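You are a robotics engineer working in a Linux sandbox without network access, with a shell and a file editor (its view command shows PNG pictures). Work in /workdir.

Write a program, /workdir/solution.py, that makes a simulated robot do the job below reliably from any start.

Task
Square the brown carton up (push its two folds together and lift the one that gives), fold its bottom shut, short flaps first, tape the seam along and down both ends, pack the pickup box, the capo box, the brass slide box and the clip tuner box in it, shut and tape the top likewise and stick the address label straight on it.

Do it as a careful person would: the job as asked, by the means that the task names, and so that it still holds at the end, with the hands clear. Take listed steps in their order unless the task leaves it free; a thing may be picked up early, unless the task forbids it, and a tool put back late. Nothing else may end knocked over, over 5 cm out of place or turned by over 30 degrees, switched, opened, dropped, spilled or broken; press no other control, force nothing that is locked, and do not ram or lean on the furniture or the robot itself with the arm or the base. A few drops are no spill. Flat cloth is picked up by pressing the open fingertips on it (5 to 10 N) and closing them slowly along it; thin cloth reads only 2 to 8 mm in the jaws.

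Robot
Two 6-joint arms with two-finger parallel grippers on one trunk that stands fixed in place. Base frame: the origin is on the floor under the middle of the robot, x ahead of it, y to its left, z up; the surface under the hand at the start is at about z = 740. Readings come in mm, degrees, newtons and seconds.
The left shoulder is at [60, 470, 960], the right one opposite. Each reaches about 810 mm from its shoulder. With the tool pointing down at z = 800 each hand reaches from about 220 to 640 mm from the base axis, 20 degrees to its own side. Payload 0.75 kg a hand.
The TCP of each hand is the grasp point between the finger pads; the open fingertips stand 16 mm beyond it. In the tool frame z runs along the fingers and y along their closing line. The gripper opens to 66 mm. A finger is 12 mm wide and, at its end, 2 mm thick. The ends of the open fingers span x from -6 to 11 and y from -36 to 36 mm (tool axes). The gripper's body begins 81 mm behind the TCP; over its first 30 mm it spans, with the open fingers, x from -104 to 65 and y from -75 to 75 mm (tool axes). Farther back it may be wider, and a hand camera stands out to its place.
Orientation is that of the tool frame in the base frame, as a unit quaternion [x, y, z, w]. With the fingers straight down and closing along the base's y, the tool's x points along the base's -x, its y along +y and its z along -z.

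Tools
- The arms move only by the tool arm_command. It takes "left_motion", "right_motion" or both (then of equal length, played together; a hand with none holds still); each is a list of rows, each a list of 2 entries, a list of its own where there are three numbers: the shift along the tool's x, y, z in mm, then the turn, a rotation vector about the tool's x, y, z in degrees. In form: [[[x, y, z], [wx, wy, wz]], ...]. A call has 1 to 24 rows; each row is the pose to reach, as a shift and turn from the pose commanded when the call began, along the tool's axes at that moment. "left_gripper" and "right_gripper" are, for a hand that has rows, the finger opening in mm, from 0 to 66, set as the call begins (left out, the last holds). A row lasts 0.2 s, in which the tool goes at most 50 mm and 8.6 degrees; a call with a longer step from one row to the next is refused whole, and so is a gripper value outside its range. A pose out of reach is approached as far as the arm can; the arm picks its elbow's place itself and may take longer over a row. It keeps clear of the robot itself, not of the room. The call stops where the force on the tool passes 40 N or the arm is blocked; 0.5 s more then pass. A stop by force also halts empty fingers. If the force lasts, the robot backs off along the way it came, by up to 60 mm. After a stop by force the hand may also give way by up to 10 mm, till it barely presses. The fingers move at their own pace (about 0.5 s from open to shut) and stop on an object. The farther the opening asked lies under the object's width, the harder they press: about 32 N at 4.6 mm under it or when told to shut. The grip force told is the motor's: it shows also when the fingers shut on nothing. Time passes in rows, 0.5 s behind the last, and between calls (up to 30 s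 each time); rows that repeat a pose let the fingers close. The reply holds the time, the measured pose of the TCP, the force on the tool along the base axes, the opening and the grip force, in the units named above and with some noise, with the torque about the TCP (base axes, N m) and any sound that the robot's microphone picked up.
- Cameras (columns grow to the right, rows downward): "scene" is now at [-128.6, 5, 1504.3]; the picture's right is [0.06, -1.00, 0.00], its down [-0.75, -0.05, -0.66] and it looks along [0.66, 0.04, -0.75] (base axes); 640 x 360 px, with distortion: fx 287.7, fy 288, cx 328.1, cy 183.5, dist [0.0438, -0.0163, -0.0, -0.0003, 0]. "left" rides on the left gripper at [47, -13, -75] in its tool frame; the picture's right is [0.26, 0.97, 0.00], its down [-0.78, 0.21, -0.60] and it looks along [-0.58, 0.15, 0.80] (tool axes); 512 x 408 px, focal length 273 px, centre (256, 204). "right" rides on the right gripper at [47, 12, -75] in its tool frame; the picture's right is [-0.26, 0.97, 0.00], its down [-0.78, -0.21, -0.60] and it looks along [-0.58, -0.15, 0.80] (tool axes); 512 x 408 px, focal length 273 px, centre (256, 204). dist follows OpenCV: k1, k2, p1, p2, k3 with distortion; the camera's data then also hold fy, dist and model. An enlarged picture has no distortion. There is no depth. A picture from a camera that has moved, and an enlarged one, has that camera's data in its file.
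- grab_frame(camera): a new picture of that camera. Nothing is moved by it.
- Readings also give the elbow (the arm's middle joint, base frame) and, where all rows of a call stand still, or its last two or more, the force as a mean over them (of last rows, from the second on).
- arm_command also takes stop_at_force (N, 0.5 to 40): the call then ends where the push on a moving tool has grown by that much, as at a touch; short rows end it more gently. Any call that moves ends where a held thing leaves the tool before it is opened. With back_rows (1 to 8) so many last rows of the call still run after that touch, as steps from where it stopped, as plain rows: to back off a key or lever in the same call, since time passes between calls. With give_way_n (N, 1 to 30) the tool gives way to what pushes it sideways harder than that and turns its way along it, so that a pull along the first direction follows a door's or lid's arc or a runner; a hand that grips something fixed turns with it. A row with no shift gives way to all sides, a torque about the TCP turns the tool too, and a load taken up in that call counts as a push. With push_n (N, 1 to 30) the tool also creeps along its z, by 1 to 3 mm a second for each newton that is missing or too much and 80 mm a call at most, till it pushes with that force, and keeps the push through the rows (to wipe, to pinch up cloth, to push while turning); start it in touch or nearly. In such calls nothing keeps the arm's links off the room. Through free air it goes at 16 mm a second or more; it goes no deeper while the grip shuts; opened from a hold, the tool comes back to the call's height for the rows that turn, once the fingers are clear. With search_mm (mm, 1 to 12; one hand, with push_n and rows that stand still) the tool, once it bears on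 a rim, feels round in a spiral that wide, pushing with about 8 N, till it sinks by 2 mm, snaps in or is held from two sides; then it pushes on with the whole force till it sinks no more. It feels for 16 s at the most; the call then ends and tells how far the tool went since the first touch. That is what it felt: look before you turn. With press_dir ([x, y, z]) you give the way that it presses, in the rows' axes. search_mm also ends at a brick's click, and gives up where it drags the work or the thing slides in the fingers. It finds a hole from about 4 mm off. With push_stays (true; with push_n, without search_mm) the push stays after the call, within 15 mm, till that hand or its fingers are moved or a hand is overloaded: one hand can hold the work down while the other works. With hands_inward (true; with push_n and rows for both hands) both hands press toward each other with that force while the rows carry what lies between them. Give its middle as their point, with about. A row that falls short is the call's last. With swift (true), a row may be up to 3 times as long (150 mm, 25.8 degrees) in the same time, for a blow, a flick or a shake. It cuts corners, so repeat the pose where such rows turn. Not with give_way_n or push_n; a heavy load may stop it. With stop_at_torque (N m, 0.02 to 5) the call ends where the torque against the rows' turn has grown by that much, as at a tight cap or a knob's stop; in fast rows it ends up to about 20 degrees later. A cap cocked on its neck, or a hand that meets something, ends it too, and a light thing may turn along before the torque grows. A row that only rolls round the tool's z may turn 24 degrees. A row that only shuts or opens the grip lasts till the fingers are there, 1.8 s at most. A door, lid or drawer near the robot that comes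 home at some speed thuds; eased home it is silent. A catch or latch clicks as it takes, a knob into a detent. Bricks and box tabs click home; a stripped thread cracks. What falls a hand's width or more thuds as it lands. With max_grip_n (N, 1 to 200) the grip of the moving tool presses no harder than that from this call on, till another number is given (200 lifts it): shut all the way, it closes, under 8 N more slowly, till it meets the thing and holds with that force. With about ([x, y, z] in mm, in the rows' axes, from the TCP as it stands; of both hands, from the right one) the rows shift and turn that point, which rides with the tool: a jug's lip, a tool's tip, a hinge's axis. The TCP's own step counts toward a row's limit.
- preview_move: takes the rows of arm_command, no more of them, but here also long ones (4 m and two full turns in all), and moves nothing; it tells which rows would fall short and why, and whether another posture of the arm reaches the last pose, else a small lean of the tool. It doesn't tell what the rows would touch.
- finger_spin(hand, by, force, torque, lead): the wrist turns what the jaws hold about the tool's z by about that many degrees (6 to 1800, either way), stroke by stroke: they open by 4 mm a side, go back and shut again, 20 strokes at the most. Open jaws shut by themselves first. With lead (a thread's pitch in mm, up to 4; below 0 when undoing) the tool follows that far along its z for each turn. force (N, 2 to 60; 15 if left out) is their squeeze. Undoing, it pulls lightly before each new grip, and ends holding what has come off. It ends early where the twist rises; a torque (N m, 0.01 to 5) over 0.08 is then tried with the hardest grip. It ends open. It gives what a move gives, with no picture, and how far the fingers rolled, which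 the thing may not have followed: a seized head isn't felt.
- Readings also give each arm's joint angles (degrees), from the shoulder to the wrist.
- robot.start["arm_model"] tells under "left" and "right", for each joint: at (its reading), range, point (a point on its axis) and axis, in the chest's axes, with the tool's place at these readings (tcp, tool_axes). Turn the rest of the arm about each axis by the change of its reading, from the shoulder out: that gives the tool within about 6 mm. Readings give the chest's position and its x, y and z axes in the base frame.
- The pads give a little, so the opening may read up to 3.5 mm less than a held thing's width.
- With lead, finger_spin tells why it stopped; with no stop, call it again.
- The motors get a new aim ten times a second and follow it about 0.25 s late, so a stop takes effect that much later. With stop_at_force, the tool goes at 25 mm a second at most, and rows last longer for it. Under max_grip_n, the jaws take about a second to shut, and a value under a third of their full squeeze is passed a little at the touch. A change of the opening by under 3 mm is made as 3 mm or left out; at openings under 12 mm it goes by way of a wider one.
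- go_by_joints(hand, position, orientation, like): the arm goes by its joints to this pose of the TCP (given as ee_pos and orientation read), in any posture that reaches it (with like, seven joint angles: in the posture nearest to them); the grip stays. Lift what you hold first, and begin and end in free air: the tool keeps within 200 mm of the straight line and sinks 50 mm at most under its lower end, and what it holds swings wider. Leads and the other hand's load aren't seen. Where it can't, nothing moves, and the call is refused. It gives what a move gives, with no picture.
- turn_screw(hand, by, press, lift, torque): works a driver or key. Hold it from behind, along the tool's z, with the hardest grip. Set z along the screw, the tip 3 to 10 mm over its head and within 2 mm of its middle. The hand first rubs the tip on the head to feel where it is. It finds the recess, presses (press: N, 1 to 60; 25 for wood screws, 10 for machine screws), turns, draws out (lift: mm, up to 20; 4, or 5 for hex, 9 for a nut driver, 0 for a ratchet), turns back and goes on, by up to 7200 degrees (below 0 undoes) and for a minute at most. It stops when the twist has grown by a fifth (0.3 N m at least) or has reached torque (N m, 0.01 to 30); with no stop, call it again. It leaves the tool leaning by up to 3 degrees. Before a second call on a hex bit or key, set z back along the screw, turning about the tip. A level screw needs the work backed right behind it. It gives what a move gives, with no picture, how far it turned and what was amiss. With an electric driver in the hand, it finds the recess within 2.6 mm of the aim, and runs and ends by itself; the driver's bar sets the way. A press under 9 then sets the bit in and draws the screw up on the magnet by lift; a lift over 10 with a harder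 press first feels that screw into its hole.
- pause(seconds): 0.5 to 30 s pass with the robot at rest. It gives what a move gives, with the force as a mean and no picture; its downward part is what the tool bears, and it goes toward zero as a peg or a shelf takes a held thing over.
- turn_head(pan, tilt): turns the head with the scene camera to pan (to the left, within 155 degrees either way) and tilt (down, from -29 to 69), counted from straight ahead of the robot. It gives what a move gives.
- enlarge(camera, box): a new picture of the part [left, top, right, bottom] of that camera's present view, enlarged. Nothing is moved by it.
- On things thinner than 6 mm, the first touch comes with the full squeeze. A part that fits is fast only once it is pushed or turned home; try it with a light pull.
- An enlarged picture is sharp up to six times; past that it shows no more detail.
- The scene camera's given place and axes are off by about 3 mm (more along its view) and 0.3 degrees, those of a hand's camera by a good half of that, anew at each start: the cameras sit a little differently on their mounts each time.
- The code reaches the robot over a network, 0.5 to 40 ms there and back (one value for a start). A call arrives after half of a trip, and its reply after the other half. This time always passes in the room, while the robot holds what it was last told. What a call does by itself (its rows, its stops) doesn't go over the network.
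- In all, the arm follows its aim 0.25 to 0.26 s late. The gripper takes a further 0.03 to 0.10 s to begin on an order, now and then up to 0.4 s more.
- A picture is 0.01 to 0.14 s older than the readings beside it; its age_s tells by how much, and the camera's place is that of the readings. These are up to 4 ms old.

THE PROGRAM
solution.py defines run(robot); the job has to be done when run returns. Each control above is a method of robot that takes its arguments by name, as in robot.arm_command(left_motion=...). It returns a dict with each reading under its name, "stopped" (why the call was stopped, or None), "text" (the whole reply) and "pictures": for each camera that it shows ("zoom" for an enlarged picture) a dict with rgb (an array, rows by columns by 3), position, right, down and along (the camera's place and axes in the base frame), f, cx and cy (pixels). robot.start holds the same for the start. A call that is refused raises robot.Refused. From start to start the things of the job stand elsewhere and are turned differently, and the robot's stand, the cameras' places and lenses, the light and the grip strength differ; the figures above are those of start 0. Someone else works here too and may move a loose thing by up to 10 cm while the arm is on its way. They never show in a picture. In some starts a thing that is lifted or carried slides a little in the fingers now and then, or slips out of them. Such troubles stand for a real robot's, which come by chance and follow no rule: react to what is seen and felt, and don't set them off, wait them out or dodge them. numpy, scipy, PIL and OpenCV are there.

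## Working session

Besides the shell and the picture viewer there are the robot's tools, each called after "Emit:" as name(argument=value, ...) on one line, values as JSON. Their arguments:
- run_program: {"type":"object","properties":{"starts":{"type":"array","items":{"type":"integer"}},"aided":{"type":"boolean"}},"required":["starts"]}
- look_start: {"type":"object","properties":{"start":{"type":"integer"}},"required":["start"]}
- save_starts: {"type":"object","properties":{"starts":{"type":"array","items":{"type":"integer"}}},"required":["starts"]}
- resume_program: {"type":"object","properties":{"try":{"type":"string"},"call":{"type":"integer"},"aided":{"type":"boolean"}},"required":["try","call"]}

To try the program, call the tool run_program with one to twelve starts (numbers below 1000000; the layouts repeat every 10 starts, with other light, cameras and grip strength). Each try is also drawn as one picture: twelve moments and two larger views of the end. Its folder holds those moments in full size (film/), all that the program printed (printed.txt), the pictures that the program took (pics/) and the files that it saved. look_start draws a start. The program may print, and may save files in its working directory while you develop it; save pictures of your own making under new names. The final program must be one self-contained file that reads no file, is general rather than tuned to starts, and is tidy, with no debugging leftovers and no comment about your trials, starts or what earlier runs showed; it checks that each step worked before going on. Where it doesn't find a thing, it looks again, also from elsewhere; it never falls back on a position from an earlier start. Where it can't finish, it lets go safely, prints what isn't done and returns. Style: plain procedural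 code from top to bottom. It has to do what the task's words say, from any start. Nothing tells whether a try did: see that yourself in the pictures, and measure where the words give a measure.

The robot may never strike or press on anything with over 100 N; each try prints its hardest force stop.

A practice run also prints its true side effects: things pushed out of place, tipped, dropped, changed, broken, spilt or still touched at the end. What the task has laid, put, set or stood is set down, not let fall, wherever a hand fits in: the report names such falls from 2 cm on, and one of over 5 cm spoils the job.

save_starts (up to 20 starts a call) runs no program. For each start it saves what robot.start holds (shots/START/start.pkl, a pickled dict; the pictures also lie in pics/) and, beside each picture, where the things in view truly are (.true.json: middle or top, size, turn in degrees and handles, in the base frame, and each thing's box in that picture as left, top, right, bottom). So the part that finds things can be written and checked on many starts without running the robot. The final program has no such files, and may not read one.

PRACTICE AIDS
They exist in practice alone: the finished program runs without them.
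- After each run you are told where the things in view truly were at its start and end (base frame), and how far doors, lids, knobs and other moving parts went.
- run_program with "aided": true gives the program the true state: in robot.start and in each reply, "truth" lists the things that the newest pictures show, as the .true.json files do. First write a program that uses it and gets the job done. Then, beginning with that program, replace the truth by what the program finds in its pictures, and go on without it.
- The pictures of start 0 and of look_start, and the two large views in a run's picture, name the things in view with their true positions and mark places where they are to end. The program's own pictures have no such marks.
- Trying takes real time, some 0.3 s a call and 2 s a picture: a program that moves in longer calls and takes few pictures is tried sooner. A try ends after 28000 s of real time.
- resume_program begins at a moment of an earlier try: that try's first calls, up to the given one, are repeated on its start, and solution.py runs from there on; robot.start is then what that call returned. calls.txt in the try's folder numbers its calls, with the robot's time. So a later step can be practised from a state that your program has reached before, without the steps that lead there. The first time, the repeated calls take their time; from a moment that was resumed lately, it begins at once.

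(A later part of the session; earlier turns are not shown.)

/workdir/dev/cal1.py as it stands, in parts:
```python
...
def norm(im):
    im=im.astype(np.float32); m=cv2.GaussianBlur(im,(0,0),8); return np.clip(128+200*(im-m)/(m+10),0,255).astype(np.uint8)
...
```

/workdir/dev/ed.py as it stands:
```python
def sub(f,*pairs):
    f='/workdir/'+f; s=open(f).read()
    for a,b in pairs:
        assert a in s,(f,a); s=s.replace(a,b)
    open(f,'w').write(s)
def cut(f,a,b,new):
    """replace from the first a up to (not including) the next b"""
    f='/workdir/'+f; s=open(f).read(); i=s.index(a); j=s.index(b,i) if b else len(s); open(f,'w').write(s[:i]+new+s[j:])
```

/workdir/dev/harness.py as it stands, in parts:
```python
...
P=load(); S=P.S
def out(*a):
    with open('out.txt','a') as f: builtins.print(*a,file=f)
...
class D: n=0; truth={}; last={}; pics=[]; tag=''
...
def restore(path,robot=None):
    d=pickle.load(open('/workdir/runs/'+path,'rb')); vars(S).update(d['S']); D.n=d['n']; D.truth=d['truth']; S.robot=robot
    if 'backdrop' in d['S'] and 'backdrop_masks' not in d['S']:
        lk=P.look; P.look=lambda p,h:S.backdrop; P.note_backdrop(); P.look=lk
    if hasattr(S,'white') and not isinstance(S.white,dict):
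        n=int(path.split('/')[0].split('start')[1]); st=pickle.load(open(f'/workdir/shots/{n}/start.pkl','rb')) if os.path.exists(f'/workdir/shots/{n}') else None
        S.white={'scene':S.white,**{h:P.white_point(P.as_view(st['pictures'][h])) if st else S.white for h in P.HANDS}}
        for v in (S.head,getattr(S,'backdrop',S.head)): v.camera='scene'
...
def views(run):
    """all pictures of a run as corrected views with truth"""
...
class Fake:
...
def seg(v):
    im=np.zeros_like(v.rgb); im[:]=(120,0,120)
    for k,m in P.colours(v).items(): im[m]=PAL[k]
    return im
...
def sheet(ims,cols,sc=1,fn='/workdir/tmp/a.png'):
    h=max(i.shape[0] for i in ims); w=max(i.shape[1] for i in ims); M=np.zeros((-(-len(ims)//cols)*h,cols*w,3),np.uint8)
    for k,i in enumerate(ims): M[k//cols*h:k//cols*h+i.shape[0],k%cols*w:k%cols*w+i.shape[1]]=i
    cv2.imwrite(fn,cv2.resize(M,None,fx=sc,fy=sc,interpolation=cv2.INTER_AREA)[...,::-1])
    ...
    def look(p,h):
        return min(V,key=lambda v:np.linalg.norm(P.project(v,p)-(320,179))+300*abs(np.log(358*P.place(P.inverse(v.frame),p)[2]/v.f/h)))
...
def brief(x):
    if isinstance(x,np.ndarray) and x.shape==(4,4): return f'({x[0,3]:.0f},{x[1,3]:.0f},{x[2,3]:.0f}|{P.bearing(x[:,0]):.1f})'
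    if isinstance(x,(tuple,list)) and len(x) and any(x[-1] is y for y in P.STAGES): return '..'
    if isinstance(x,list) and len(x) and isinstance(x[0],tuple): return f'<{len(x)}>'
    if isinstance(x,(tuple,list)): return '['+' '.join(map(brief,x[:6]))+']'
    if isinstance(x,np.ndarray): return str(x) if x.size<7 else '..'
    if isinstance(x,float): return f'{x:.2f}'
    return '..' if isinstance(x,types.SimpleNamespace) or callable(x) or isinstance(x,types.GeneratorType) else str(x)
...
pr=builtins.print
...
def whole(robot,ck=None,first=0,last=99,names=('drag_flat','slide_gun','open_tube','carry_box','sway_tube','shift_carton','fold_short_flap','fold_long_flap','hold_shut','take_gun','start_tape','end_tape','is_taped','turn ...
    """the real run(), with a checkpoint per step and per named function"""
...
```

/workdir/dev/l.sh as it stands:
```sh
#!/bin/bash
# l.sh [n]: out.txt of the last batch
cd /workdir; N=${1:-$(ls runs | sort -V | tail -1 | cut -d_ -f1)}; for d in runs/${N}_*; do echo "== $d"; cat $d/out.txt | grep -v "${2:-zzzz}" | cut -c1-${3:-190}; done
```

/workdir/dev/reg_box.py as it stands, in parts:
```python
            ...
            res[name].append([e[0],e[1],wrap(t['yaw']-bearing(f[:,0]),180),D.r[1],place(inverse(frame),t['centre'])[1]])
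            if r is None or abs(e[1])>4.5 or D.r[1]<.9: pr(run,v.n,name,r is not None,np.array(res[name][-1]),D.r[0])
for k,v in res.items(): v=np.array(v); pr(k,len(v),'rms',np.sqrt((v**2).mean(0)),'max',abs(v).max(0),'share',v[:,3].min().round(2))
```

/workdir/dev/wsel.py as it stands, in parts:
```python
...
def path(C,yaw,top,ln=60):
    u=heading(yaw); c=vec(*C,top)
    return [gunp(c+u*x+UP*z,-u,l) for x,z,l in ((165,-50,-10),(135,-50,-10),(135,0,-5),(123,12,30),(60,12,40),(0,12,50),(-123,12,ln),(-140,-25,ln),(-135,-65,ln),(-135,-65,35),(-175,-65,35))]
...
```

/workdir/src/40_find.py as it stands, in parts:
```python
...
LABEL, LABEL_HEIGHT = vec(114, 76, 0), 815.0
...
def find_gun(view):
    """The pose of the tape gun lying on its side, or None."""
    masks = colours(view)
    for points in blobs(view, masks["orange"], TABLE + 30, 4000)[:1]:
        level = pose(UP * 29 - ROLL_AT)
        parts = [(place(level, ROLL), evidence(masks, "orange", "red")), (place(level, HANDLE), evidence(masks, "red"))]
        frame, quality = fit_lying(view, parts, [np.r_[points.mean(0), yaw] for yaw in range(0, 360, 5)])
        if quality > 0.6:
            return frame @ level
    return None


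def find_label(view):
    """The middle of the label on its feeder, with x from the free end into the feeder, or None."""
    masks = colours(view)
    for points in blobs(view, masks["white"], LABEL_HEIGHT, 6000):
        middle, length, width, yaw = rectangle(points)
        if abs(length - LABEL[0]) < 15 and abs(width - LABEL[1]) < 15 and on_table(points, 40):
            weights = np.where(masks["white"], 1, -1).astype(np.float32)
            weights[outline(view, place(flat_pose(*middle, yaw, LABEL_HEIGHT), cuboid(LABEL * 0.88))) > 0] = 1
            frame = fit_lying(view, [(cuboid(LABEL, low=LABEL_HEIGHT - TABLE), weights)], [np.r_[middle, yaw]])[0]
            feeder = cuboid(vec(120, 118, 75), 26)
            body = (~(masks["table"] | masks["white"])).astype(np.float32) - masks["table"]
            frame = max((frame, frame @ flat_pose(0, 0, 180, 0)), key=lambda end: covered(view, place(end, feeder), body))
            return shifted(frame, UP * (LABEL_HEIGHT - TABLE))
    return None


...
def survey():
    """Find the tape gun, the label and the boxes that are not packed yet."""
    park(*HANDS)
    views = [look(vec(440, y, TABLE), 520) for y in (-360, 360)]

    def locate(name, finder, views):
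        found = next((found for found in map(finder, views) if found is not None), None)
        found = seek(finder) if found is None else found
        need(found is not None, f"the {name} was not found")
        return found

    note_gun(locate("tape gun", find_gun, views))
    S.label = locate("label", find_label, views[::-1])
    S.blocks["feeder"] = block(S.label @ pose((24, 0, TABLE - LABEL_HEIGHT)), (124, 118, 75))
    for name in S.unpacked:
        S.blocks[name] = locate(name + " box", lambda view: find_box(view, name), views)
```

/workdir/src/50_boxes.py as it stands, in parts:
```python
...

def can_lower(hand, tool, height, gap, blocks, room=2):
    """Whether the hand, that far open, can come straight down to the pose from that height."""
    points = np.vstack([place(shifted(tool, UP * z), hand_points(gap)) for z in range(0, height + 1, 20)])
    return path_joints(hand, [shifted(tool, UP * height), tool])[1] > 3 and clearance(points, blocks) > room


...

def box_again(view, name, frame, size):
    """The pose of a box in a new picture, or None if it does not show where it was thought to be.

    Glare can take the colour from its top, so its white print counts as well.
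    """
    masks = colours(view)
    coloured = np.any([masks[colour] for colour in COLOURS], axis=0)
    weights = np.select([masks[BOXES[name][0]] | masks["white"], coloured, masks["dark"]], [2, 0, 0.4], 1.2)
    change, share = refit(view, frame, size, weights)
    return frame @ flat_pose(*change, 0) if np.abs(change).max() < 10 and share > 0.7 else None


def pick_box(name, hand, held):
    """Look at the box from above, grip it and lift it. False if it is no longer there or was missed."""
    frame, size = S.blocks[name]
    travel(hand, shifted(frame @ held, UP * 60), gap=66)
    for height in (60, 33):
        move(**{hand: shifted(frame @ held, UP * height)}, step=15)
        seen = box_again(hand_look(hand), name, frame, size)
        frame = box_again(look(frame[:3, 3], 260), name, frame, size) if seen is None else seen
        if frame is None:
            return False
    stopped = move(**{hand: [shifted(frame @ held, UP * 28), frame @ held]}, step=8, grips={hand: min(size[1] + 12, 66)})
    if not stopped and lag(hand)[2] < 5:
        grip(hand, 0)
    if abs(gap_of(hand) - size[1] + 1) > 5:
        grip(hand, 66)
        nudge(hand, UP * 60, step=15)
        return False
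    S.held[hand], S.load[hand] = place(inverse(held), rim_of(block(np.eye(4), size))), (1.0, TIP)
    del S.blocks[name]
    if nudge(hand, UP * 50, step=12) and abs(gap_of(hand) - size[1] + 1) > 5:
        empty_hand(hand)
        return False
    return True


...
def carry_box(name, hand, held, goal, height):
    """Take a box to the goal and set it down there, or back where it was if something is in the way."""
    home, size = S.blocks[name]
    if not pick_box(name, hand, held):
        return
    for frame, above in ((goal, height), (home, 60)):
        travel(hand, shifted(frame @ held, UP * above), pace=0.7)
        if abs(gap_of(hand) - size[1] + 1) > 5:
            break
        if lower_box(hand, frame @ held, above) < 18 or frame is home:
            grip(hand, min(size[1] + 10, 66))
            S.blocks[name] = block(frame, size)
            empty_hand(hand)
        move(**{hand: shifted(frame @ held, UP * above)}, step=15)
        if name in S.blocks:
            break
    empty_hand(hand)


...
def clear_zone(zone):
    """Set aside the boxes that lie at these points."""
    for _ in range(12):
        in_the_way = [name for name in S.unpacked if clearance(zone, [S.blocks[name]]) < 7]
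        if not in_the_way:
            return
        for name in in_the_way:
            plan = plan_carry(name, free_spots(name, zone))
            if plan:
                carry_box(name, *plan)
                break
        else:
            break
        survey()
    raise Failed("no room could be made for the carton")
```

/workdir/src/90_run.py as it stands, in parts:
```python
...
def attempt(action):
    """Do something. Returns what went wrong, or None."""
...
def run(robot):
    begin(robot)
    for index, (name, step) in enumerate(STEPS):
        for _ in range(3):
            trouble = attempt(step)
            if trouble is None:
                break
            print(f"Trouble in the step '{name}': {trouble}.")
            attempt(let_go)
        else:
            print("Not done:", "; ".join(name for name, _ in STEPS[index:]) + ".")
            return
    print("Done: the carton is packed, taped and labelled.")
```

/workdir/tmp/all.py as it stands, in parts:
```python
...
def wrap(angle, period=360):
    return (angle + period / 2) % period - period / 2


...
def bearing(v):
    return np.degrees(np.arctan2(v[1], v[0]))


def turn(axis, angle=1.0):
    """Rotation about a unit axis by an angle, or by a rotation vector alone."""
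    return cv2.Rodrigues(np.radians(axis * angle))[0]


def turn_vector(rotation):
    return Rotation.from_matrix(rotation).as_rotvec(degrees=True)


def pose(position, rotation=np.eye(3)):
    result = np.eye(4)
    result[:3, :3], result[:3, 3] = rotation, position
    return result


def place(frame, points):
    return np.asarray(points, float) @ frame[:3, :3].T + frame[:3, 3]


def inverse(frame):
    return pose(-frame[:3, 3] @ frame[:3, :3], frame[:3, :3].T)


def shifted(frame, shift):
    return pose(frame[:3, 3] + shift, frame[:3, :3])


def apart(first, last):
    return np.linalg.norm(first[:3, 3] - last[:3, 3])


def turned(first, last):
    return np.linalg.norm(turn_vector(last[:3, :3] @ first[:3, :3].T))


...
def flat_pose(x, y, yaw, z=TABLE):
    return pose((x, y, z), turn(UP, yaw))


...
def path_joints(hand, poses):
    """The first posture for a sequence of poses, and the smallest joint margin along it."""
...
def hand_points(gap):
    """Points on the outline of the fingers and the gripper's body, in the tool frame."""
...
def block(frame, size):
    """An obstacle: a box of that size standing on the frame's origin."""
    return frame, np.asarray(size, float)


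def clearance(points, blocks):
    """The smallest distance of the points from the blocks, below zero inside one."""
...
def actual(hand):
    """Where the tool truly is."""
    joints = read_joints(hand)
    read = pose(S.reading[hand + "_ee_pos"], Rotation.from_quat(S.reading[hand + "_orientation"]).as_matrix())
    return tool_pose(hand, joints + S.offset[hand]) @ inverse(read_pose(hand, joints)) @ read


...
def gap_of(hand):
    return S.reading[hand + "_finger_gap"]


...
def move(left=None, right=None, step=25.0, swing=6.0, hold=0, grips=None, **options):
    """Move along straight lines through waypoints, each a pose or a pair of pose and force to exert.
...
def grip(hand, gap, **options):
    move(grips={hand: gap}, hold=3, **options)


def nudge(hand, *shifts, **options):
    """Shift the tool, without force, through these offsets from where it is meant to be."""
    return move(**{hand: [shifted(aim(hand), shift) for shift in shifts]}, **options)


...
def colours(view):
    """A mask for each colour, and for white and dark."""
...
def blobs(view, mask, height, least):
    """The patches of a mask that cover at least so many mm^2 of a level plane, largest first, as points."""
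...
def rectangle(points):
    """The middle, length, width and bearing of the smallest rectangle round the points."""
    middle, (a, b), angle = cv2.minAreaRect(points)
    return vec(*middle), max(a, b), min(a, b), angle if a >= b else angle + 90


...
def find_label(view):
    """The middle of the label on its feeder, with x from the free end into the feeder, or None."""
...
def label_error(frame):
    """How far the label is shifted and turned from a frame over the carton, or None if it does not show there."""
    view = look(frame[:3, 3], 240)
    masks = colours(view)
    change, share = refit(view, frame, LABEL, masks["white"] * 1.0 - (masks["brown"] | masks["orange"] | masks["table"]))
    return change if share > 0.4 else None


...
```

View /workdir/tmp/a.png

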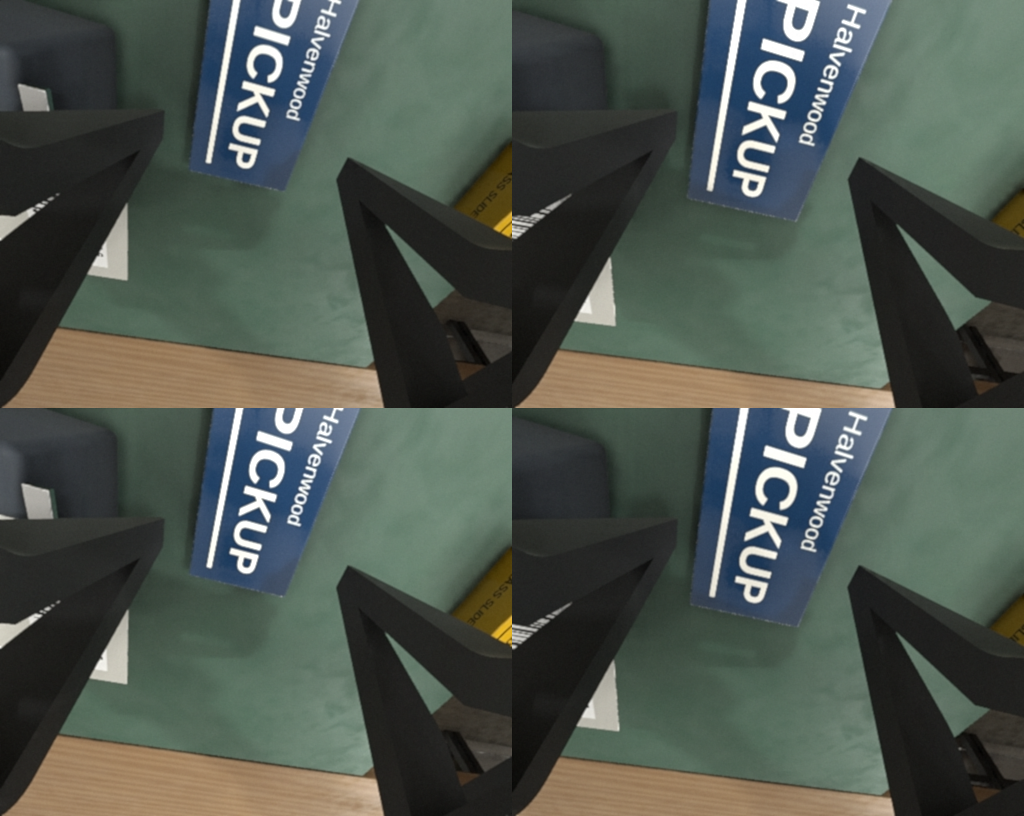

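```bash
cd /workdir; echo old; python3 dev/reg_box.py 103_ 100_ 2>&1 | tail -12; cp src/50_boxes.py tmp/50_old.py; python3 - <<'E'
import sys; sys.path.insert(0,'dev')
from ed import *
sub('src/50_boxes.py',('[2, 0, 0.4], 1.2)','[1, -1, -0.6], 0.2)'),('share > 0.7','share > -0.3'))
E
echo new; sed -i 's/D.r\[1\]<.9/D.r[1]<-.1/' dev/reg_box.py; python3 dev/reg_box.py 103_ 100_ 2>&1 | tail -12
```

```text
old
100_start107 102 capo True [0.7 7.9 0.4 1.9 8.7] [-0.4  0.9  1.4]
100_start107 104 capo True [0.5 7.5 0.2 1.9 8.7] [-0.2  1.2  1.6]
100_start109 126 brass slide True [-9.8 -6.4  0.9  1.8 -2.8] [2.9 3.7 0.5]
100_start109 128 brass slide True [-10.   -6.1   0.1   1.8  -2.8] [3.  3.6 1.3]
103_start111 377 pickup True [-1.4  4.8  0.8  1.9  2.9] [ 0.9 -1.8  0. ]
103_start111 379 pickup True [-0.6  4.8  1.1  1.9  2.9] [ 0.1 -1.8 -0.2]
103_start112 103 clip tuner True [-1.4 -5.1  0.3  1.8 -3.5] [ 0.8  1.6 -1.2]
103_start112 105 clip tuner True [-1.3 -5.2  0.6  1.8 -3.5] [ 0.8  1.7 -1.5]
pickup 52 rms [4.  2.5 0.4 1.9 2.7] max [11.3  5.5  1.1  2.   6.8] share 1.71
capo 70 rms [2.5 3.1 0.5 1.8 3.8] max [8.6 7.9 1.6 1.9 9.6] share 1.72
brass slide 46 rms [4.3 3.  0.9 1.7 2.9] max [10.   7.1  2.9  1.9  6.7] share 1.02
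clip tuner 58 rms [2.6 3.2 0.9 1.4 3.1] max [5.3 8.  2.3 1.8 8.6] share 0.93
new
100_start107 102 capo True [-0.   7.9  0.3  0.9  8.7] [0.3 0.8 1.6]
100_start107 104 capo True [-0.2  7.5  0.1  0.9  8.7] [0.5 1.2 1.7]
100_start109 126 brass slide True [-8.9 -5.2  0.3  0.9 -2.8] [1.9 2.6 1.1]
100_start109 128 brass slide True [-8.9 -5.9  0.2  0.8 -2.8] [1.9 3.3 1.3]
103_start111 377 pickup True [0.1 4.7 0.6 0.9 2.9] [-0.6 -1.8  0.2]
103_start111 379 pickup True [ 1.2  4.9 -0.1  0.9  2.9] [-1.6 -2.   1. ]
103_start112 103 clip tuner True [-2.1 -5.   0.6  0.8 -3.5] [ 1.5  1.4 -1.5]
103_start112 105 clip tuner True [-2.  -5.1 -0.4  0.8 -3.5] [ 1.4  1.6 -0.5]
pickup 52 rms [4.2 2.5 0.5 0.9 2.7] max [10.5  5.3  1.5  1.   6.8] share 0.72
capo 70 rms [1.9 3.1 0.4 0.9 3.8] max [4.9 7.9 1.1 0.9 9.6] share 0.76
brass slide 46 rms [3.8 2.9 0.7 0.7 2.9] max [8.9 6.5 2.  0.9 6.7] share 0.05
clip tuner 58 rms [2.5 3.3 0.7 0.5 3.1] max [4.9 8.  1.6 0.8 8.6] share -0.05
```

```bash
cd /workdir; python3 - <<'E'
import sys; sys.path.insert(0,'dev')
from ed import *
cut('src/50_boxes.py','def can_lower(','def box_again(','''def room_to_lower(hand, tool, height, gap, blocks):
    """The clearance of the hand, that far open, as it comes straight down to the pose; 0 if the arm cannot."""
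    if path_joints(hand, [shifted(tool, UP * height), tool])[1] < 3:
        return 0
    points = [place(shifted(tool, UP * z), hand_points(gap)) for z in range(0, height + 1, 20)]
    return clearance(np.vstack(points), blocks)


def was_blocked(frame):
    return any(apart(frame, blocked) < 8 and turned(frame, blocked) < 8 for blocked in S.blocked)


def plan_carry(name, goals, walls=None, frame=None):
    """A hand, its grip on the box, and the first of the goals (pose, height to come from) that it can take it to."""
    frame, size = S.blocks[name][0] if frame is None else frame, S.blocks[name][1]
    others = [item for key, item in S.blocks.items() if key != name]
    picks = [(room_to_lower(hand, frame @ held, 60, min(size[1] + 12, 66), others), hand, held)
             for held in box_grips(size) for hand in HANDS if not was_blocked(frame @ held)]
    picks = sorted((pick for pick in picks if pick[0] > 2), key=lambda pick: -min(pick[0], 5.5))
    for goal, height in goals:
        for (_, hand, held), either in product(picks, (goal, goal @ flat_pose(0, 0, 180, 0))):
            if not was_blocked(goal) and room_to_lower(hand, either @ held, height, size[1] + 8, walls or others) > 2:
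                return hand, held, either, height
    return None


''')
sub('src/50_boxes.py',('''    stopped = move(**{hand: [shifted(frame @ held, UP * 28), frame @ held]}, step=8, grips={hand: min(size[1] + 12, 66)})
    if not stopped and lag(hand)[2] < 5:
        grip(hand, 0)
    if abs(gap_of(hand) - size[1] + 1) > 5:
        grip(hand, 66)
        nudge(hand, UP * 60, step=15)
        return False
''','''    for height in (16, 0):
        if move(**{hand: shifted(frame @ held, UP * height)}, step=8, hold=1, grips={hand: min(size[1] + 12, 66)}) \\
                or np.linalg.norm(lag(hand)) > 6:
            break
    else:
        grip(hand, 0)
    if S.gap[hand] > 0 or not holds(hand, size):
        S.blocked.append(S.blocks[name][0] @ held)
        grip(hand, 66)
        nudge(hand, UP * 60, step=15)
        return False
'''),('''    if nudge(hand, UP * 50, step=12) and abs(gap_of(hand) - size[1] + 1) > 5:''','''    if nudge(hand, UP * 50, step=12) and not holds(hand, size):'''),
('''        if abs(gap_of(hand) - size[1] + 1) > 5:
            break
''','''        if not holds(hand, size):
            break
'''),
('''def pick_box(''','''def holds(hand, size):
    return abs(gap_of(hand) - size[1] + 1) < 5


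def pick_box('''),
('''        if name in S.blocks:
            break
''','''        if name in S.blocks:
            break
        S.blocked += [goal, goal @ flat_pose(0, 0, 180, 0)]
'''))
sub('src/40_find.py',('''    for name in S.unpacked:
        S.blocks[name] = locate''','''    S.blocks["label"] = block(S.label @ pose((-42, 0, -25)), (34, 80, 28))
    for name in S.unpacked:
        S.blocks[name] = locate'''))
sub('src/80_label.py',('''        survey()
        held, reach, carry''','''        survey()
        del S.blocks["label"]
        held, reach, carry'''))
sub('src/90_run.py',('''            trouble = attempt(step)''','''            S.blocked = []
            trouble = attempt(step)'''))
E
grep -n "can_lower" src/*.py; cat > solution.py <<'E'
import sys; sys.path.insert(0,'/workdir/dev')
from harness import *
from prog import *
def run(robot):
    g=P.grip
    def g2(h,gap,**k):
        if gap==0: out('  lag',lag(h))
        return g(h,gap,**k)
    P.grip=g2
    whole(robot,ck='103_start119/ck_518_step6.pkl',first=6,last=6)
E
ls runs/103_start119/*step*; ls runs/103_start111/*step* runs/103_start115/*step* runs/103_start114/*step*
```

```text
runs/103_start119/ck_1078_step9.pkl
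runs/103_start119/ck_204_step3.pkl
runs/103_start119/ck_217_step4.pkl
runs/103_start119/ck_2_step0.pkl
runs/103_start119/ck_412_step4.pkl
runs/103_start119/ck_497_step5.pkl
runs/103_start119/ck_518_step6.pkl
runs/103_start119/ck_71_step1.pkl
runs/103_start119/ck_72_step2.pkl
runs/103_start119/ck_799_step6.pkl
runs/103_start119/ck_873_step7.pkl
runs/103_start119/ck_992_step8.pkl
runs/103_start111/ck_212_step3.pkl
runs/103_start111/ck_225_step4.pkl
runs/103_start111/ck_2_step0.pkl
runs/103_start111/ck_348_step5.pkl
runs/103_start111/ck_369_step6.pkl
runs/103_start111/ck_471_step7.pkl
runs/103_start111/ck_580_step8.pkl
runs/103_start111/ck_621_step9.pkl
runs/103_start111/ck_71_step1.pkl
runs/103_start111/ck_72_step2.pkl
runs/103_start114/ck_255_step2.pkl
runs/103_start114/ck_2_step0.pkl
runs/103_start114/ck_319_step3.pkl
runs/103_start114/ck_332_step4.pkl
runs/103_start114/ck_446_step5.pkl
runs/103_start114/ck_467_step6.pkl
runs/103_start114/ck_571_step7.pkl
runs/103_start114/ck_696_step8.pkl
runs/103_start114/ck_71_step1.pkl
runs/103_start114/ck_72_step2.pkl
runs/103_start114/ck_736_step9.pkl
runs/103_start115/ck_208_step3.pkl
runs/103_start115/ck_221_step4.pkl
runs/103_start115/ck_2_step0.pkl
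runs/103_start115/ck_331_step5.pkl
runs/103_start115/ck_352_step6.pkl
runs/103_start115/ck_477_step7.pkl
runs/103_start115/ck_587_step8.pkl
runs/103_start115/ck_630_step9.pkl
runs/103_start115/ck_72_step1.pkl
runs/103_start115/ck_73_step2.pkl
```

Emit:
resume_program(try="103_start119", call=518, aided=true)

```text
start 119: the program ran to its end; ended at 1392 s after 127 calls; force stops 0; side effects: none; picture: runs/105_start119/film.png
truly, at the start (base frame, mm): pickup box middle [424.0, 334.0, 758.0], turned 10.0 degrees; brown carton inside top [382.0, 98.0, 828.0], turned -90.0 degrees; capo box middle [505.0, -227.0, 753.0], turned 5.0 degrees; brass slide box middle [317.0, 352.0, 757.0], turned 159.0 degrees; clip tuner box middle [310.0, -243.0, 755.0], turned -8.0 degrees; address label middle [582.0, 398.0, 815.0], turned -91.0 degrees; brown carton back bottom flap middle [331.0, -72.0, 752.0], turned to 0.0 degrees (shut 90.0, open 0.0); brown carton back wall middle [425.0, -73.0, 752.0], turned to 178.0 degrees (shut 90.0, open 0.0); brown carton left bottom flap middle [337.0, 133.0, 749.0], turned to 0.0 degrees (shut 90.0, open 0.0); brown carton left wall middle [427.0, 132.0, 749.0], turned to 2.0 degrees (shut 90.0, open 0.0); brown carton front bottom flap middle [333.0, 98.0, 742.0], turned to 0.0 degrees (shut 90.0, open 0.0); brown carton left top flap middle [517.0, 132.0, 749.0], turned to 0.0 degrees (shut 90.0, open 0.0); brown carton back top flap middle [519.0, -74.0, 752.0], turned to 0.0 degrees (shut 90.0, open 0.0); brown carton front top flap middle [520.0, 96.0, 742.0], turned to 0.0 degrees (shut 90.0, open 0.0); label feeder middle [608.0, 398.0, 777.0], turned -91.0 degrees
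truly, at the end (base frame, mm): brown carton middle [491.0, -16.0, 792.0], turned -101.0 degrees; pickup box middle [410.0, 52.0, 765.0], turned 79.0 degrees; brass slide box middle [396.0, -45.0, 790.0], turned -100.0 degrees; clip tuner box middle [415.0, 47.0, 798.0], turned -102.0 degrees; address label middle [582.0, 398.0, 815.0], turned -91.0 degrees; brown carton left top flap middle [428.0, 120.0, 882.0], turned to 0.0 degrees (shut 90.0, open 0.0); brown carton front top flap middle [490.0, -16.0, 886.0], turned to 0.6 degrees (shut 90.0, open 0.0); brown carton back top flap middle [320.0, 16.0, 886.0], turned to 0.4 degrees (shut 90.0, open 0.0); brown carton right top flap middle [383.0, -120.0, 882.0], turned to -0.0 degrees (shut 90.0, open 0.0); brown carton left wall middle [428.0, 120.0, 792.0], turned to 89.6 degrees (shut 90.0, open 0.0); brown carton back wall middle [320.0, 16.0, 792.0], turned to 90.4 degrees (shut 90.0, open 0.0); brown carton left bottom flap middle [420.0, 77.0, 745.0], turned to 89.8 degrees (shut 90.0, open 0.0); brown carton front bottom flap middle [448.0, -8.0, 742.0], turned to 90.0 degrees (shut 90.0, open 0.0); brown carton back bottom flap middle [362.0, 8.0, 742.0], turned to 90.0 degrees (shut 90.0, open 0.0); brown carton right wall middle [382.0, -120.0, 792.0], turned to 89.6 degrees (shut 90.0, open 0.0); brown carton right bottom flap middle [390.0, -77.0, 745.0], turned to 89.8 degrees (shut 90.0, open 0.0)
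truly, parts that move: brown carton back bottom flap turns from 90 (shut) to 0 (open) degrees: 0 at the start, -1.5 to 90.3 on the way, 90 at the end; brown carton back wall turns from 90 (shut) to 0 (open) degrees: 178 at the start, 45 to 178 on the way, 90.4 at the end; brown carton left bottom flap turns from 90 (shut) to 0 (open) degrees: 0 at the start, 0 to 116.5 on the way, 89.8 at the end; brown carton left wall turns from 90 (shut) to 0 (open) degrees: 2 at the start, 2 to 135 on the way, 89.6 at the end; brown carton front bottom flap turns from 90 (shut) to 0 (open) degrees: 0 at the start, 0 to 90.3 on the way, 90 at the end; brown carton left top flap turns from 90 (shut) to 0 (open) degrees: 0 at the start, 0 to 0 on the way, 0 at the end; brown carton back top flap turns from 90 (shut) to 0 (open) degrees: 0 at the start, -1.2 to 4.3 on the way, 0.4 at the end; brown carton front top flap turns from 90 (shut) to 0 (open) degrees: 0 at the start, -2.5 to 2.9 on the way, 0.6 at the end
```

```bash
cd /workdir; dev/l.sh "" zzzz 330; python3 - <<'E'
import sys; sys.path.insert(0,'dev')
from harness import *
from prog import *
V=[v for v in views('103_start119') if 993<=v.n<=1070]
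for v in V:
    t=v.truth.get('address label'); 
    if t: pr(v.n,v.kind,t['centre'],t['yaw'],t['tilt'],t['size'],brief(find_label(v)) if (restore('103_start119/ck_993_take_label.pkl') or 1) and v.kind=='zoom' else '')
E
```

```text
== runs/105_start119
  lag [-0.4  0.9 -1.1]
  lag [ 0.1  2.  -0.2]
  lag [ 0.7  0.3 -0.5]
  lag [-0.   0.8 -0.5]
518 s6 529:(pickup) 560:(capo) 592:(brass ) 624:(clip t) 
Done: the carton is packed, taped and labelled.
993 zoom [582.0, 398.0, 815.0] -90.0 0 [76.0, 114.0, 0.0] (576,398,815|-0.3)
996 zoom [582.0, 398.0, 815.0] -90.0 0 [76.0, 114.0, 0.0] None
997 zoom [582.0, 398.0, 815.0] -90.0 0 [76.0, 114.0, 0.0] (576,397,815|0.5)
998 zoom [582.0, 398.0, 815.0] -90.0 0 [76.0, 114.0, 0.0] (576,397,815|0.8)
999 zoom [582.0, 398.0, 815.0] -90.0 0 [76.0, 114.0, 0.0] None
1000 zoom [582.0, 398.0, 815.0] -90.0 0 [76.0, 114.0, 0.0] (576,397,815|0.6)
1002 left [582.0, 398.0, 815.0] -90.0 0 [76.0, 114.0, 0.0] 
1005 left [582.0, 398.0, 815.0] -90.0 0 [76.0, 114.0, 0.0] 
1008 right [582.0, 398.0, 815.0] -90.0 0 [76.0, 114.0, 0.0] 
1013 zoom [582.0, 398.0, 815.0] -90.0 0 [76.0, 114.0, 0.0] None
1018 zoom [582.0, 398.0, 815.0] -90.0 0 [76.0, 114.0, 0.0] None
1019 zoom [582.0, 398.0, 815.0] -90.0 0 [76.0, 114.0, 0.0] (576,397,815|0.6)
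1020 zoom [582.0, 398.0, 815.0] -90.0 0 [76.0, 114.0, 0.0] (576,397,815|0.8)
1021 zoom [582.0, 398.0, 815.0] -90.0 0 [76.0, 114.0, 0.0] None
1022 zoom [582.0, 398.0, 815.0] -90.0 0 [76.0, 114.0, 0.0] (576,397,815|0.6)
1024 left [582.0, 398.0, 815.0] -90.0 0 [76.0, 114.0, 0.0] 
1027 left [582.0, 398.0, 815.0] -90.0 0 [76.0, 114.0, 0.0] 
1030 right [582.0, 398.0, 815.0] -90.0 0 [76.0, 114.0, 0.0] 
1035 zoom [582.0, 398.0, 815.0] -90.0 0 [76.0, 114.0, 0.0] None
1040 zoom [582.0, 398.0, 815.0] -90.0 0 [76.0, 114.0, 0.0] None
1041 zoom [582.0, 398.0, 815.0] -90.0 0 [76.0, 114.0, 0.0] (575,397,815|0.3)
1042 zoom [582.0, 398.0, 815.0] -90.0 0 [76.0, 114.0, 0.0] (576,397,815|1.0)
1043 zoom [582.0, 398.0, 815.0] -90.0 0 [76.0, 114.0, 0.0] None
1044 zoom [582.0, 398.0, 815.0] -90.0 0 [76.0, 114.0, 0.0] (577,398,815|-0.0)
1046 left [582.0, 398.0, 815.0] -90.0 0 [76.0, 114.0, 0.0] 
1049 left [582.0, 398.0, 815.0] -90.0 0 [76.0, 114.0, 0.0] 
1052 right [582.0, 398.0, 815.0] -90.0 0 [76.0, 114.0, 0.0] 
1057 zoom [582.0, 398.0, 815.0] -90.0 0 [76.0, 114.0, 0.0] (576,398,815|0.1)
1064 zoom [464.0, -62.0, 953.0] -128.0 63 [76.0, 114.0, 0.0] None
1065 zoom [465.0, -62.0, 953.0] -128.0 63 [76.0, 114.0, 0.0] None
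1069 zoom [428.0, -31.0, 861.0] -129.0 16 [76.0, 114.0, 0.0] None
```

```bash
cd /workdir; python3 - <<'E'
import sys; sys.path.insert(0,'dev')
from harness import *
from prog import *
restore('103_start119/ck_993_take_label.pkl')
V={v.n:v for v in views('103_start119') if 993<=v.n<=1070}
sheet([V[996].rgb,seg(V[996]),V[1013].rgb,seg(V[1013]),V[1057].rgb,seg(V[1057])],2,.9)
for n in (1013,1035,1057):
    v=V[n]; pr([ (np.round(rectangle(p)[1:3])) for p in blobs(v,colours(v)['white'],LABEL_HEIGHT,3000)])
E
```

```text
[array([211., 156.]), array([115.,  97.])]
[array([211., 157.]), array([115.,  97.])]
[array([210., 159.]), array([115.,  89.])]
```

View /workdir/tmp/a.png

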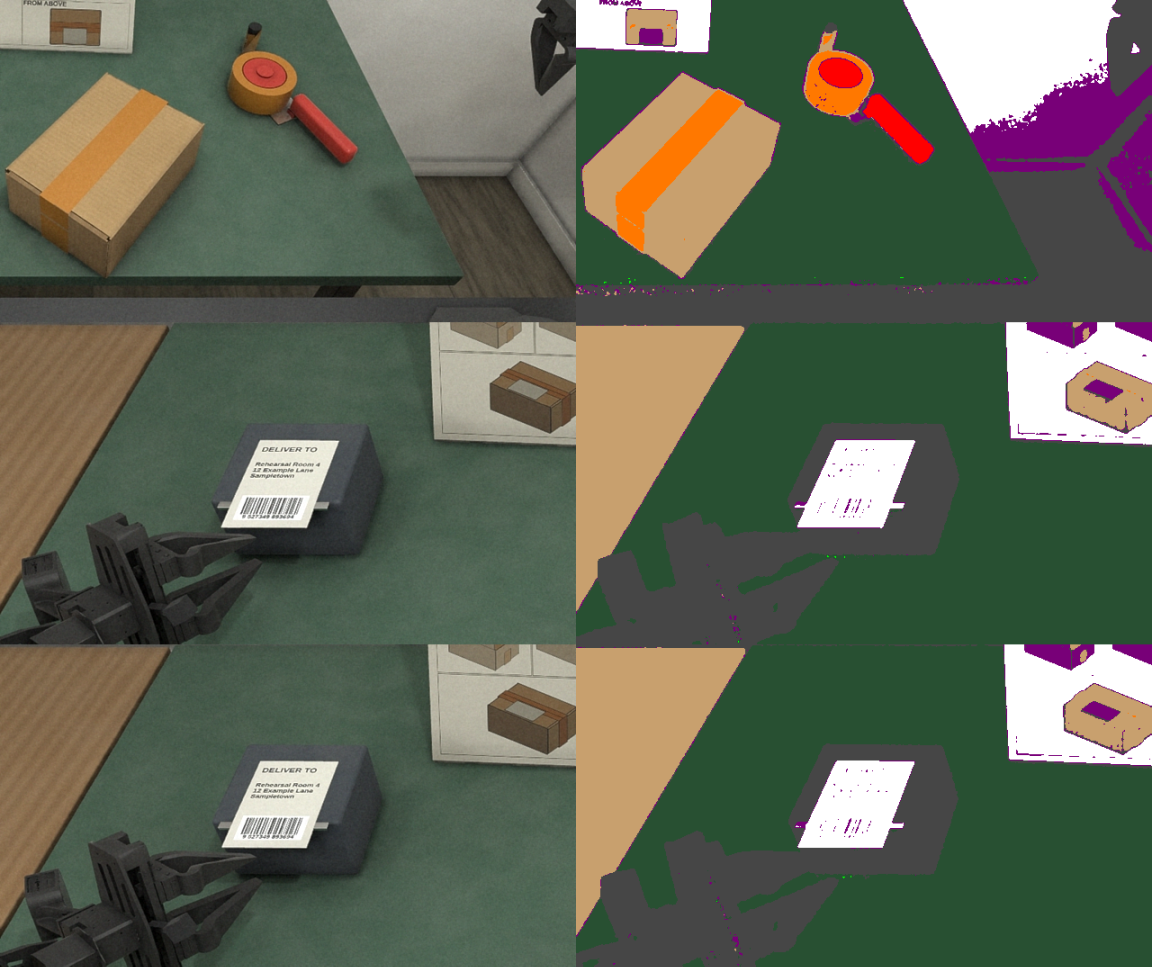

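```bash
cd /workdir; python3 - <<'E'
import sys; sys.path.insert(0,'dev')
from ed import *
sub('src/40_find.py',('TABLE + 30, 4000)[:1]','TABLE + 30, 4000)[:3]'),
('''    for points in blobs(view, masks["white"], LABEL_HEIGHT, 6000):''','''    patches = cv2.morphologyEx(masks["white"].astype(np.uint8), cv2.MORPH_CLOSE, np.ones((5, 5)))
    for points in blobs(view, cv2.morphologyEx(patches, cv2.MORPH_OPEN, np.ones((11, 11))), LABEL_HEIGHT, 6000):'''))
E
cat tmp/lab.py | head -30; cat > solution.py <<'E'
import sys; sys.path.insert(0,'/workdir/dev')
from harness import *
from prog import *
def run(robot):
    mv=P.move; tl=P.take_label
    def m2(*a,**k):
        r=mv(*a,**k); D.tag='peek'; P.look(S.blocks['carton'][0][:3,3]+UP*110,260); t=D.last.get('address label',{}); c=D.last.get('inside',D.last.get('brown carton'))
        F=S.blocks['carton'][0]; out(D.n,[h[0] for h in HANDS if h in k or h in k.get('grips',{})],place(inverse(F),t['centre']),'yaw',wrap(t['yaw']+90-bearing(F[:,0])).round(1),t['tilt'],'lag',lag('left')@F[:3,:3],turn_vector(actual('left')[:3,:3]@aim('left')[:3,:3].T)@F[:3,:3],c['yaw'],brief(F)); return r
    def t2(t):
        h=tl(t); P.move=m2; out('held',h[:3,:3].round(2).tolist()); return h
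    P.take_label=t2
    whole(robot,ck='103_start119/ck_992_step8.pkl',first=8,last=8)
E
```

```text
import sys; sys.path.insert(0,'/workdir/dev')
from harness import *
from prog import *
restore('100_start100/ck_495_take_label.pkl'); target=S.blocks['carton'][0]@pose(UP*103)@LABEL_ON_TOP; pr(brief(target)); carton=S.blocks['carton']
for n in range(100,110):
    f=sorted(glob.glob(f'runs/100_start{n}/ck_*_carry_box.pkl'),key=lambda f:int(f.split('ck_')[1].split('_')[0]))[0]; restore(f[5:])
    S.blocks={k:v for k,v in S.blocks.items() if k not in BOXES}; S.blocks['carton']=carton
    held,reach,carry=label_ways(target); lay=laying_way(target,held)
    q=joints_for('left',reach[0]); ms=[]
    for T in reach+carry+lay:
        q=joints_for('left',T,q); r=q-S.offset['left']; m=np.r_[np.minimum(r-LIMITS[0],LIMITS[1]-r),abs(r[4])-5]; ms.append(f'{m.min():.0f}j{m.argmin()+1}' if m.min()<12 else '.')
    pr(n,brief(S.label),round(bearing(held[:,2])),held[2,1],*ms,round(clearance(np.vstack([place(tool, hand_points(24)[8:]) for tool in reach]), S.blocks.values())))
```

Emit:
resume_program(try="103_start119", call=992, aided=true)

```text
start 119: the program ran to its end; ended at 2174 s after 38 calls; force stops 0; side effects: none; picture: runs/106_start119/film.png
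truly, at the start (base frame, mm): pickup box middle [424.0, 334.0, 758.0], turned 10.0 degrees; brown carton inside top [382.0, 98.0, 828.0], turned -90.0 degrees; capo box middle [505.0, -227.0, 753.0], turned 5.0 degrees; brass slide box middle [317.0, 352.0, 757.0], turned 159.0 degrees; clip tuner box middle [310.0, -243.0, 755.0], turned -8.0 degrees; address label middle [582.0, 398.0, 815.0], turned -91.0 degrees; brown carton back bottom flap middle [331.0, -72.0, 752.0], turned to 0.0 degrees (shut 90.0, open 0.0); brown carton back wall middle [425.0, -73.0, 752.0], turned to 178.0 degrees (shut 90.0, open 0.0); brown carton left bottom flap middle [337.0, 133.0, 749.0], turned to 0.0 degrees (shut 90.0, open 0.0); brown carton left wall middle [427.0, 132.0, 749.0], turned to 2.0 degrees (shut 90.0, open 0.0); brown carton front bottom flap middle [333.0, 98.0, 742.0], turned to 0.0 degrees (shut 90.0, open 0.0); brown carton left top flap middle [517.0, 132.0, 749.0], turned to 0.0 degrees (shut 90.0, open 0.0); brown carton back top flap middle [519.0, -74.0, 752.0], turned to 0.0 degrees (shut 90.0, open 0.0); brown carton front top flap middle [520.0, 96.0, 742.0], turned to 0.0 degrees (shut 90.0, open 0.0); label feeder middle [608.0, 398.0, 777.0], turned -91.0 degrees
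truly, at the end (base frame, mm): brown carton middle [452.0, 6.0, 792.0], turned -38.0 degrees; brass slide box middle [440.0, -98.0, 764.0], turned -39.0 degrees; address label middle [427.0, -31.0, 845.0], turned -129.0 degrees; brown carton front top flap middle [426.0, -28.0, 843.0], turned to 90.2 degrees (shut 90.0, open 0.0); brown carton right top flap middle [462.0, -111.0, 839.0], turned to 89.9 degrees (shut 90.0, open 0.0); brown carton back top flap middle [373.0, -98.0, 843.0], turned to 90.0 degrees (shut 90.0, open 0.0); brown carton right wall middle [496.0, -138.0, 792.0], turned to 89.6 degrees (shut 90.0, open 0.0); brown carton left top flap middle [338.0, -15.0, 839.0], turned to 89.9 degrees (shut 90.0, open 0.0); brown carton back wall middle [347.0, -132.0, 792.0], turned to 90.4 degrees (shut 90.0, open 0.0); brown carton left wall middle [303.0, 12.0, 792.0], turned to 89.6 degrees (shut 90.0, open 0.0); red tape gun middle [558.0, -367.0, 769.0], turned 25.0 degrees; carton leaflet middle [803.0, 80.0, 873.0], turned -93.0 degrees
truly, parts that move: brown carton back bottom flap turns from 90 (shut) to 0 (open) degrees: 0 at the start, 0 to 0 on the way, 0 at the end; brown carton back wall turns from 90 (shut) to 0 (open) degrees: 178 at the start, 90.4 to 178 on the way, 90.4 at the end; brown carton left bottom flap turns from 90 (shut) to 0 (open) degrees: 0 at the start, 0 to 89.8 on the way, 89.7 at the end; brown carton left wall turns from 90 (shut) to 0 (open) degrees: 2 at the start, 2 to 89.6 on the way, 89.6 at the end; brown carton front bottom flap turns from 90 (shut) to 0 (open) degrees: 0 at the start, 0 to 90.1 on the way, 90 at the end; brown carton left top flap turns from 90 (shut) to 0 (open) degrees: 0 at the start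, 0 to 103.4 on the way, 89.9 at the end; brown carton back top flap turns from 90 (shut) to 0 (open) degrees: 0 at the start, -0.8 to 90.3 on the way, 90 at the end; brown carton front top flap turns from 90 (shut) to 0 (open) degrees: 0 at the start, 0 to 90.3 on the way, 90.2 at the end
```

```bash
cd /workdir; dev/l.sh "" zzzz 330; python3 - <<'E'
import sys; sys.path.insert(0,'dev')
from harness import *
import glob
r=sorted(glob.glob('runs/106_*'))[0][5:]
V=[v for v in views(r) if v.tag=='peek']
pr([v.n for v in V]); sheet([v.rgb[:,60:580] for v in V][:12],3,.75)
E
```

```text
== runs/106_start119
held [[-0.57, -0.0, 0.82], [-0.82, 0.0, -0.57], [0.0, -1.0, 0.0]]
1011 ['l'] [ 59.9  39.1 182. ] yaw -0.5 63 lag [-0.3 -2.4 -1.3] [ 0.3  0.1 -0.4] -38.0 (399,-62,740|-37.5)
1013 ['l'] [ 14.7  42.2 131. ] yaw -1.5 28 lag [-0.   0.4 -0.7] [ 0.3  0.3 -0.4] -38.0 (399,-62,740|-37.5)
1015 ['l'] [  9.9  43.6 122. ] yaw -0.5 17 lag [ 0.   0.2 -1.3] [ 0.3 -0.1  0.2] -38.0 (399,-62,740|-37.5)
1018 ['l'] [  5.3  41.3 114. ] yaw -0.5 0 lag [ 0.8 -0.9  5.5] [-0.  -1.  -0.4] -38.0 (399,-62,740|-37.5)
1021 ['r'] [  5.3  41.3 113. ] yaw -0.5 0 lag [ 0.4 -0.6  4.7] [-0.1 -0.9 -0.3] -38.0 (399,-62,740|-37.5)
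1023 ['l'] [  3.9  41.5 109. ] yaw -0.5 0 lag [-0.2 -0.3  0.8] [-0.1 -0.5 -0.1] -38.0 (399,-62,740|-37.5)
1025 ['l'] [  3.9  41.5 105. ] yaw -0.5 0 lag [ 0.  -0.  -2.6] [ 0.3  0.2 -0.2] -38.0 (399,-62,740|-37.5)
1029 ['r'] [  3.9  41.5 105. ] yaw -1.5 0 lag [0.2 0.7 1.1] [ 0.1 -0.1  0.3] -38.0 (399,-62,740|-37.5)
992 s8 993:take_label 1015:label_error=[ 2.  -3.2  2.9] 
Done: the carton is packed, taped and labelled.
[1011, 1013, 1015, 1016, 1018, 1021, 1023, 1025, 1029]
```

View /workdir/tmp/a.png

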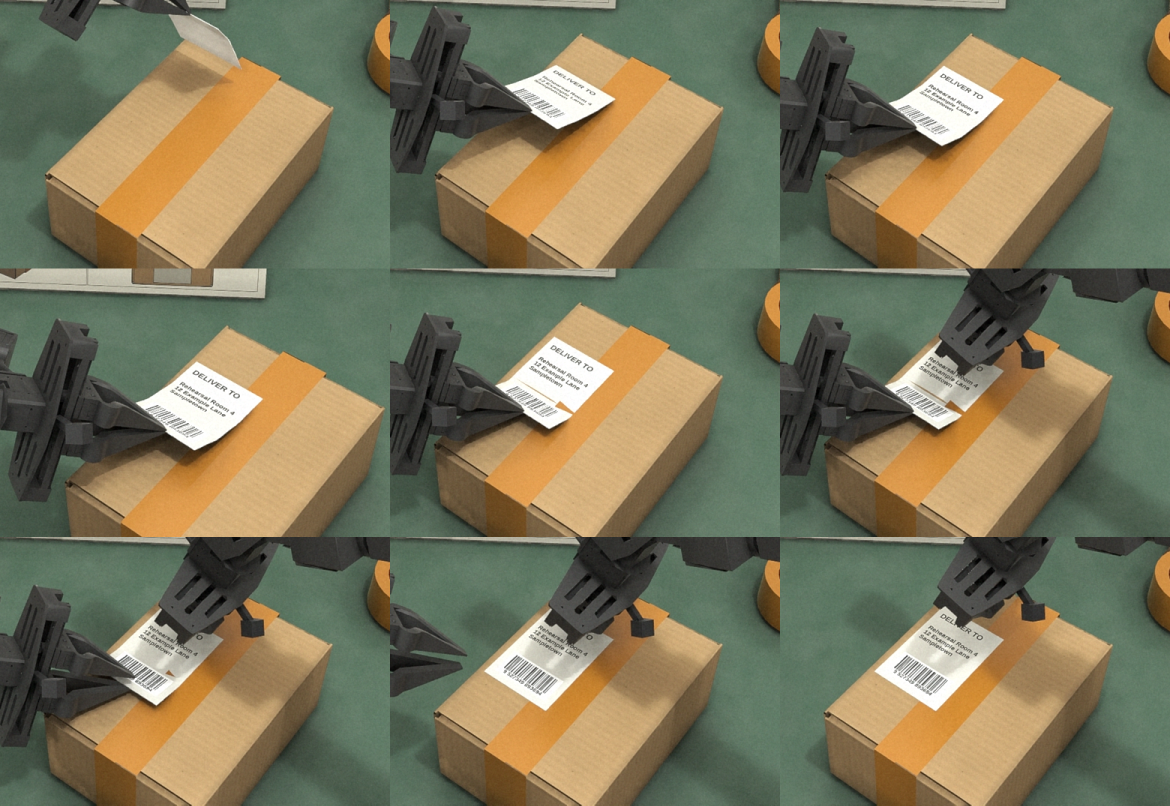

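```bash
cd /workdir; cat > tmp/lab2.py <<'E'
import sys; sys.path.insert(0,'/workdir/dev')
from harness import *
from prog import *
for f in sorted(glob.glob('runs/10[0-9]_*/ck_*_label_error.pkl'),key=lambda f:(f.split('/')[1],int(f.split('ck_')[1].split('_')[0]))):
    n=int(f.split('ck_')[1].split('_')[0]); run=f.split('/')[1]; restore(f[5:])
    if D.tag!=run: V={v.n:v for v in views(run)}; D.tag=run
    v=V[n+1]; t=v.truth['address label']; L=S.blocks['carton'][0]@pose(UP*103)@LABEL_ON_TOP; P.look=lambda p,h:v
    tr=np.r_[place(inverse(L),t['centre']),wrap(t['yaw']+90-bearing(L[:,0]))]
    if t['tilt']<5: pr(run,n,'FINAL',tr,label_error(L)); continue
    pr(run,n,tr,t['tilt'],*[label_error(L@pose((5,0,z),turn(Y,a))) for z,a in ((16,20),(12,17),(10,15),(8,12))])
E
python3 tmp/lab2.py
```

```text
100_start100 525 [ 7.1 -1.4 17.  -1.1] 18 [ 4.  -4.7  1.3] [ 6.6 -1.7 -0.7] [ 5.2 -0.9 -1.8] [ 3.4  0.4 -2.7]
100_start100 527 [ 1.8  2.  17.  -2.1] 18 [-1.8 -2.4 -0. ] [-0.1  0.4 -0.6] [-0.3  1.6 -1.2] [-1.6  2.7 -3.4]
100_start103 674 [ 7.7  3.2 17.   0.5] 19 [-0.2 -2.7  2. ] [ 0.8 -0.3  1.5] [-0.   0.7  0.7] [-1.6  2.1 -0.2]
100_start106 551 [10.6 -4.3 17.  -0.3] 19 [ 5.  -5.7  1.8] [ 6.8 -3.   0.1] [ 6.6 -2.1 -0.7] [ 4.5 -0.8 -2.7]
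100_start106 553 [ 5.   4.1 16.  -1.3] 17 [0.3 0.5 2. ] [ 2.   3.1 -0. ] [ 1.7  4.2 -0. ] [-0.3  5.7 -1.7]
100_start107 624 [ 2.3  6.2 19.   0.8] 21 [ 3.  -1.   1.6] [3.5 1.5 0.1] [ 2.9  2.8 -1.3] [ 2.   4.  -3.5]
103_start111 611 [14.3 -0.3 16.   0.3] 17 [10.1 -2.3  4. ] [15.   0.1  2.3] [14.8  1.1  1.3] [12.8  2.   0.1]
103_start111 613 [ 3.8  1.4 15.  -2.7] 16 [ 0.1 -2.6  1.8] [ 2.1  0.1 -1.2] [ 3.4  1.4 -1.4] [ 1.1  2.8 -3.6]
103_start111 624 FINAL [ 0.4  1.9 -1.  -3.8] [ 0.9  2.3 -3.9]
103_start114 727 [ 5.1  1.5 19.  -0.1] 21 [4.3 0.4 0.8] [ 4.1  2.9 -0.2] [ 3.2  3.9 -0.7] [ 2.5  5.2 -2.5]
103_start114 739 FINAL [1.3 2.4 0.  0.5] [2.4 1.9 0.2]
103_start115 619 [ 5.3  0.5 17.  -0.5] 19 [ 4.4 -4.5  1.5] [ 5.4 -2.2  0.2] [ 4.8 -1.1 -1.4] [ 3.2  0.2 -2.2]
103_start115 621 [ 0.8  4.6 17.  -1.5] 18 [-0.7 -1.4  0. ] [ 0.6  1.1 -0.5] [ 0.1  2.2 -1.8] [-1.7  3.5 -3.2]
103_start115 633 FINAL [-3.6  5.7  0.  -1.5] [-1.6  3.4 -2.2]
103_start119 1068 [10.5  0.9 15.  -0.9] 16 [ 2.1 -3.7  3.1] [ 4.3 -1.3  1.1] [5.1 0.1 0.9] [ 2.6  0.9 -0.9]
103_start119 1070 [ 8.7  3.3 15.  -3.9] 16 [-0.2 -2.1  0.2] [ 1.6  0.4 -1.4] [ 2.2  1.7 -1.6] [ 0.3  3.  -4.1]
103_start119 1081 FINAL [ 5.9  4.2  0.  -4.5] [ 1.6  3.5 -4.4]
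106_start119 1015 [ 9.9  1.6 16.  -0.5] 17 [ 2.  -3.2  2.9] [ 3.9 -0.7  1.4] [3.7 0.1 0.5] [ 2.   1.3 -0.6]
```

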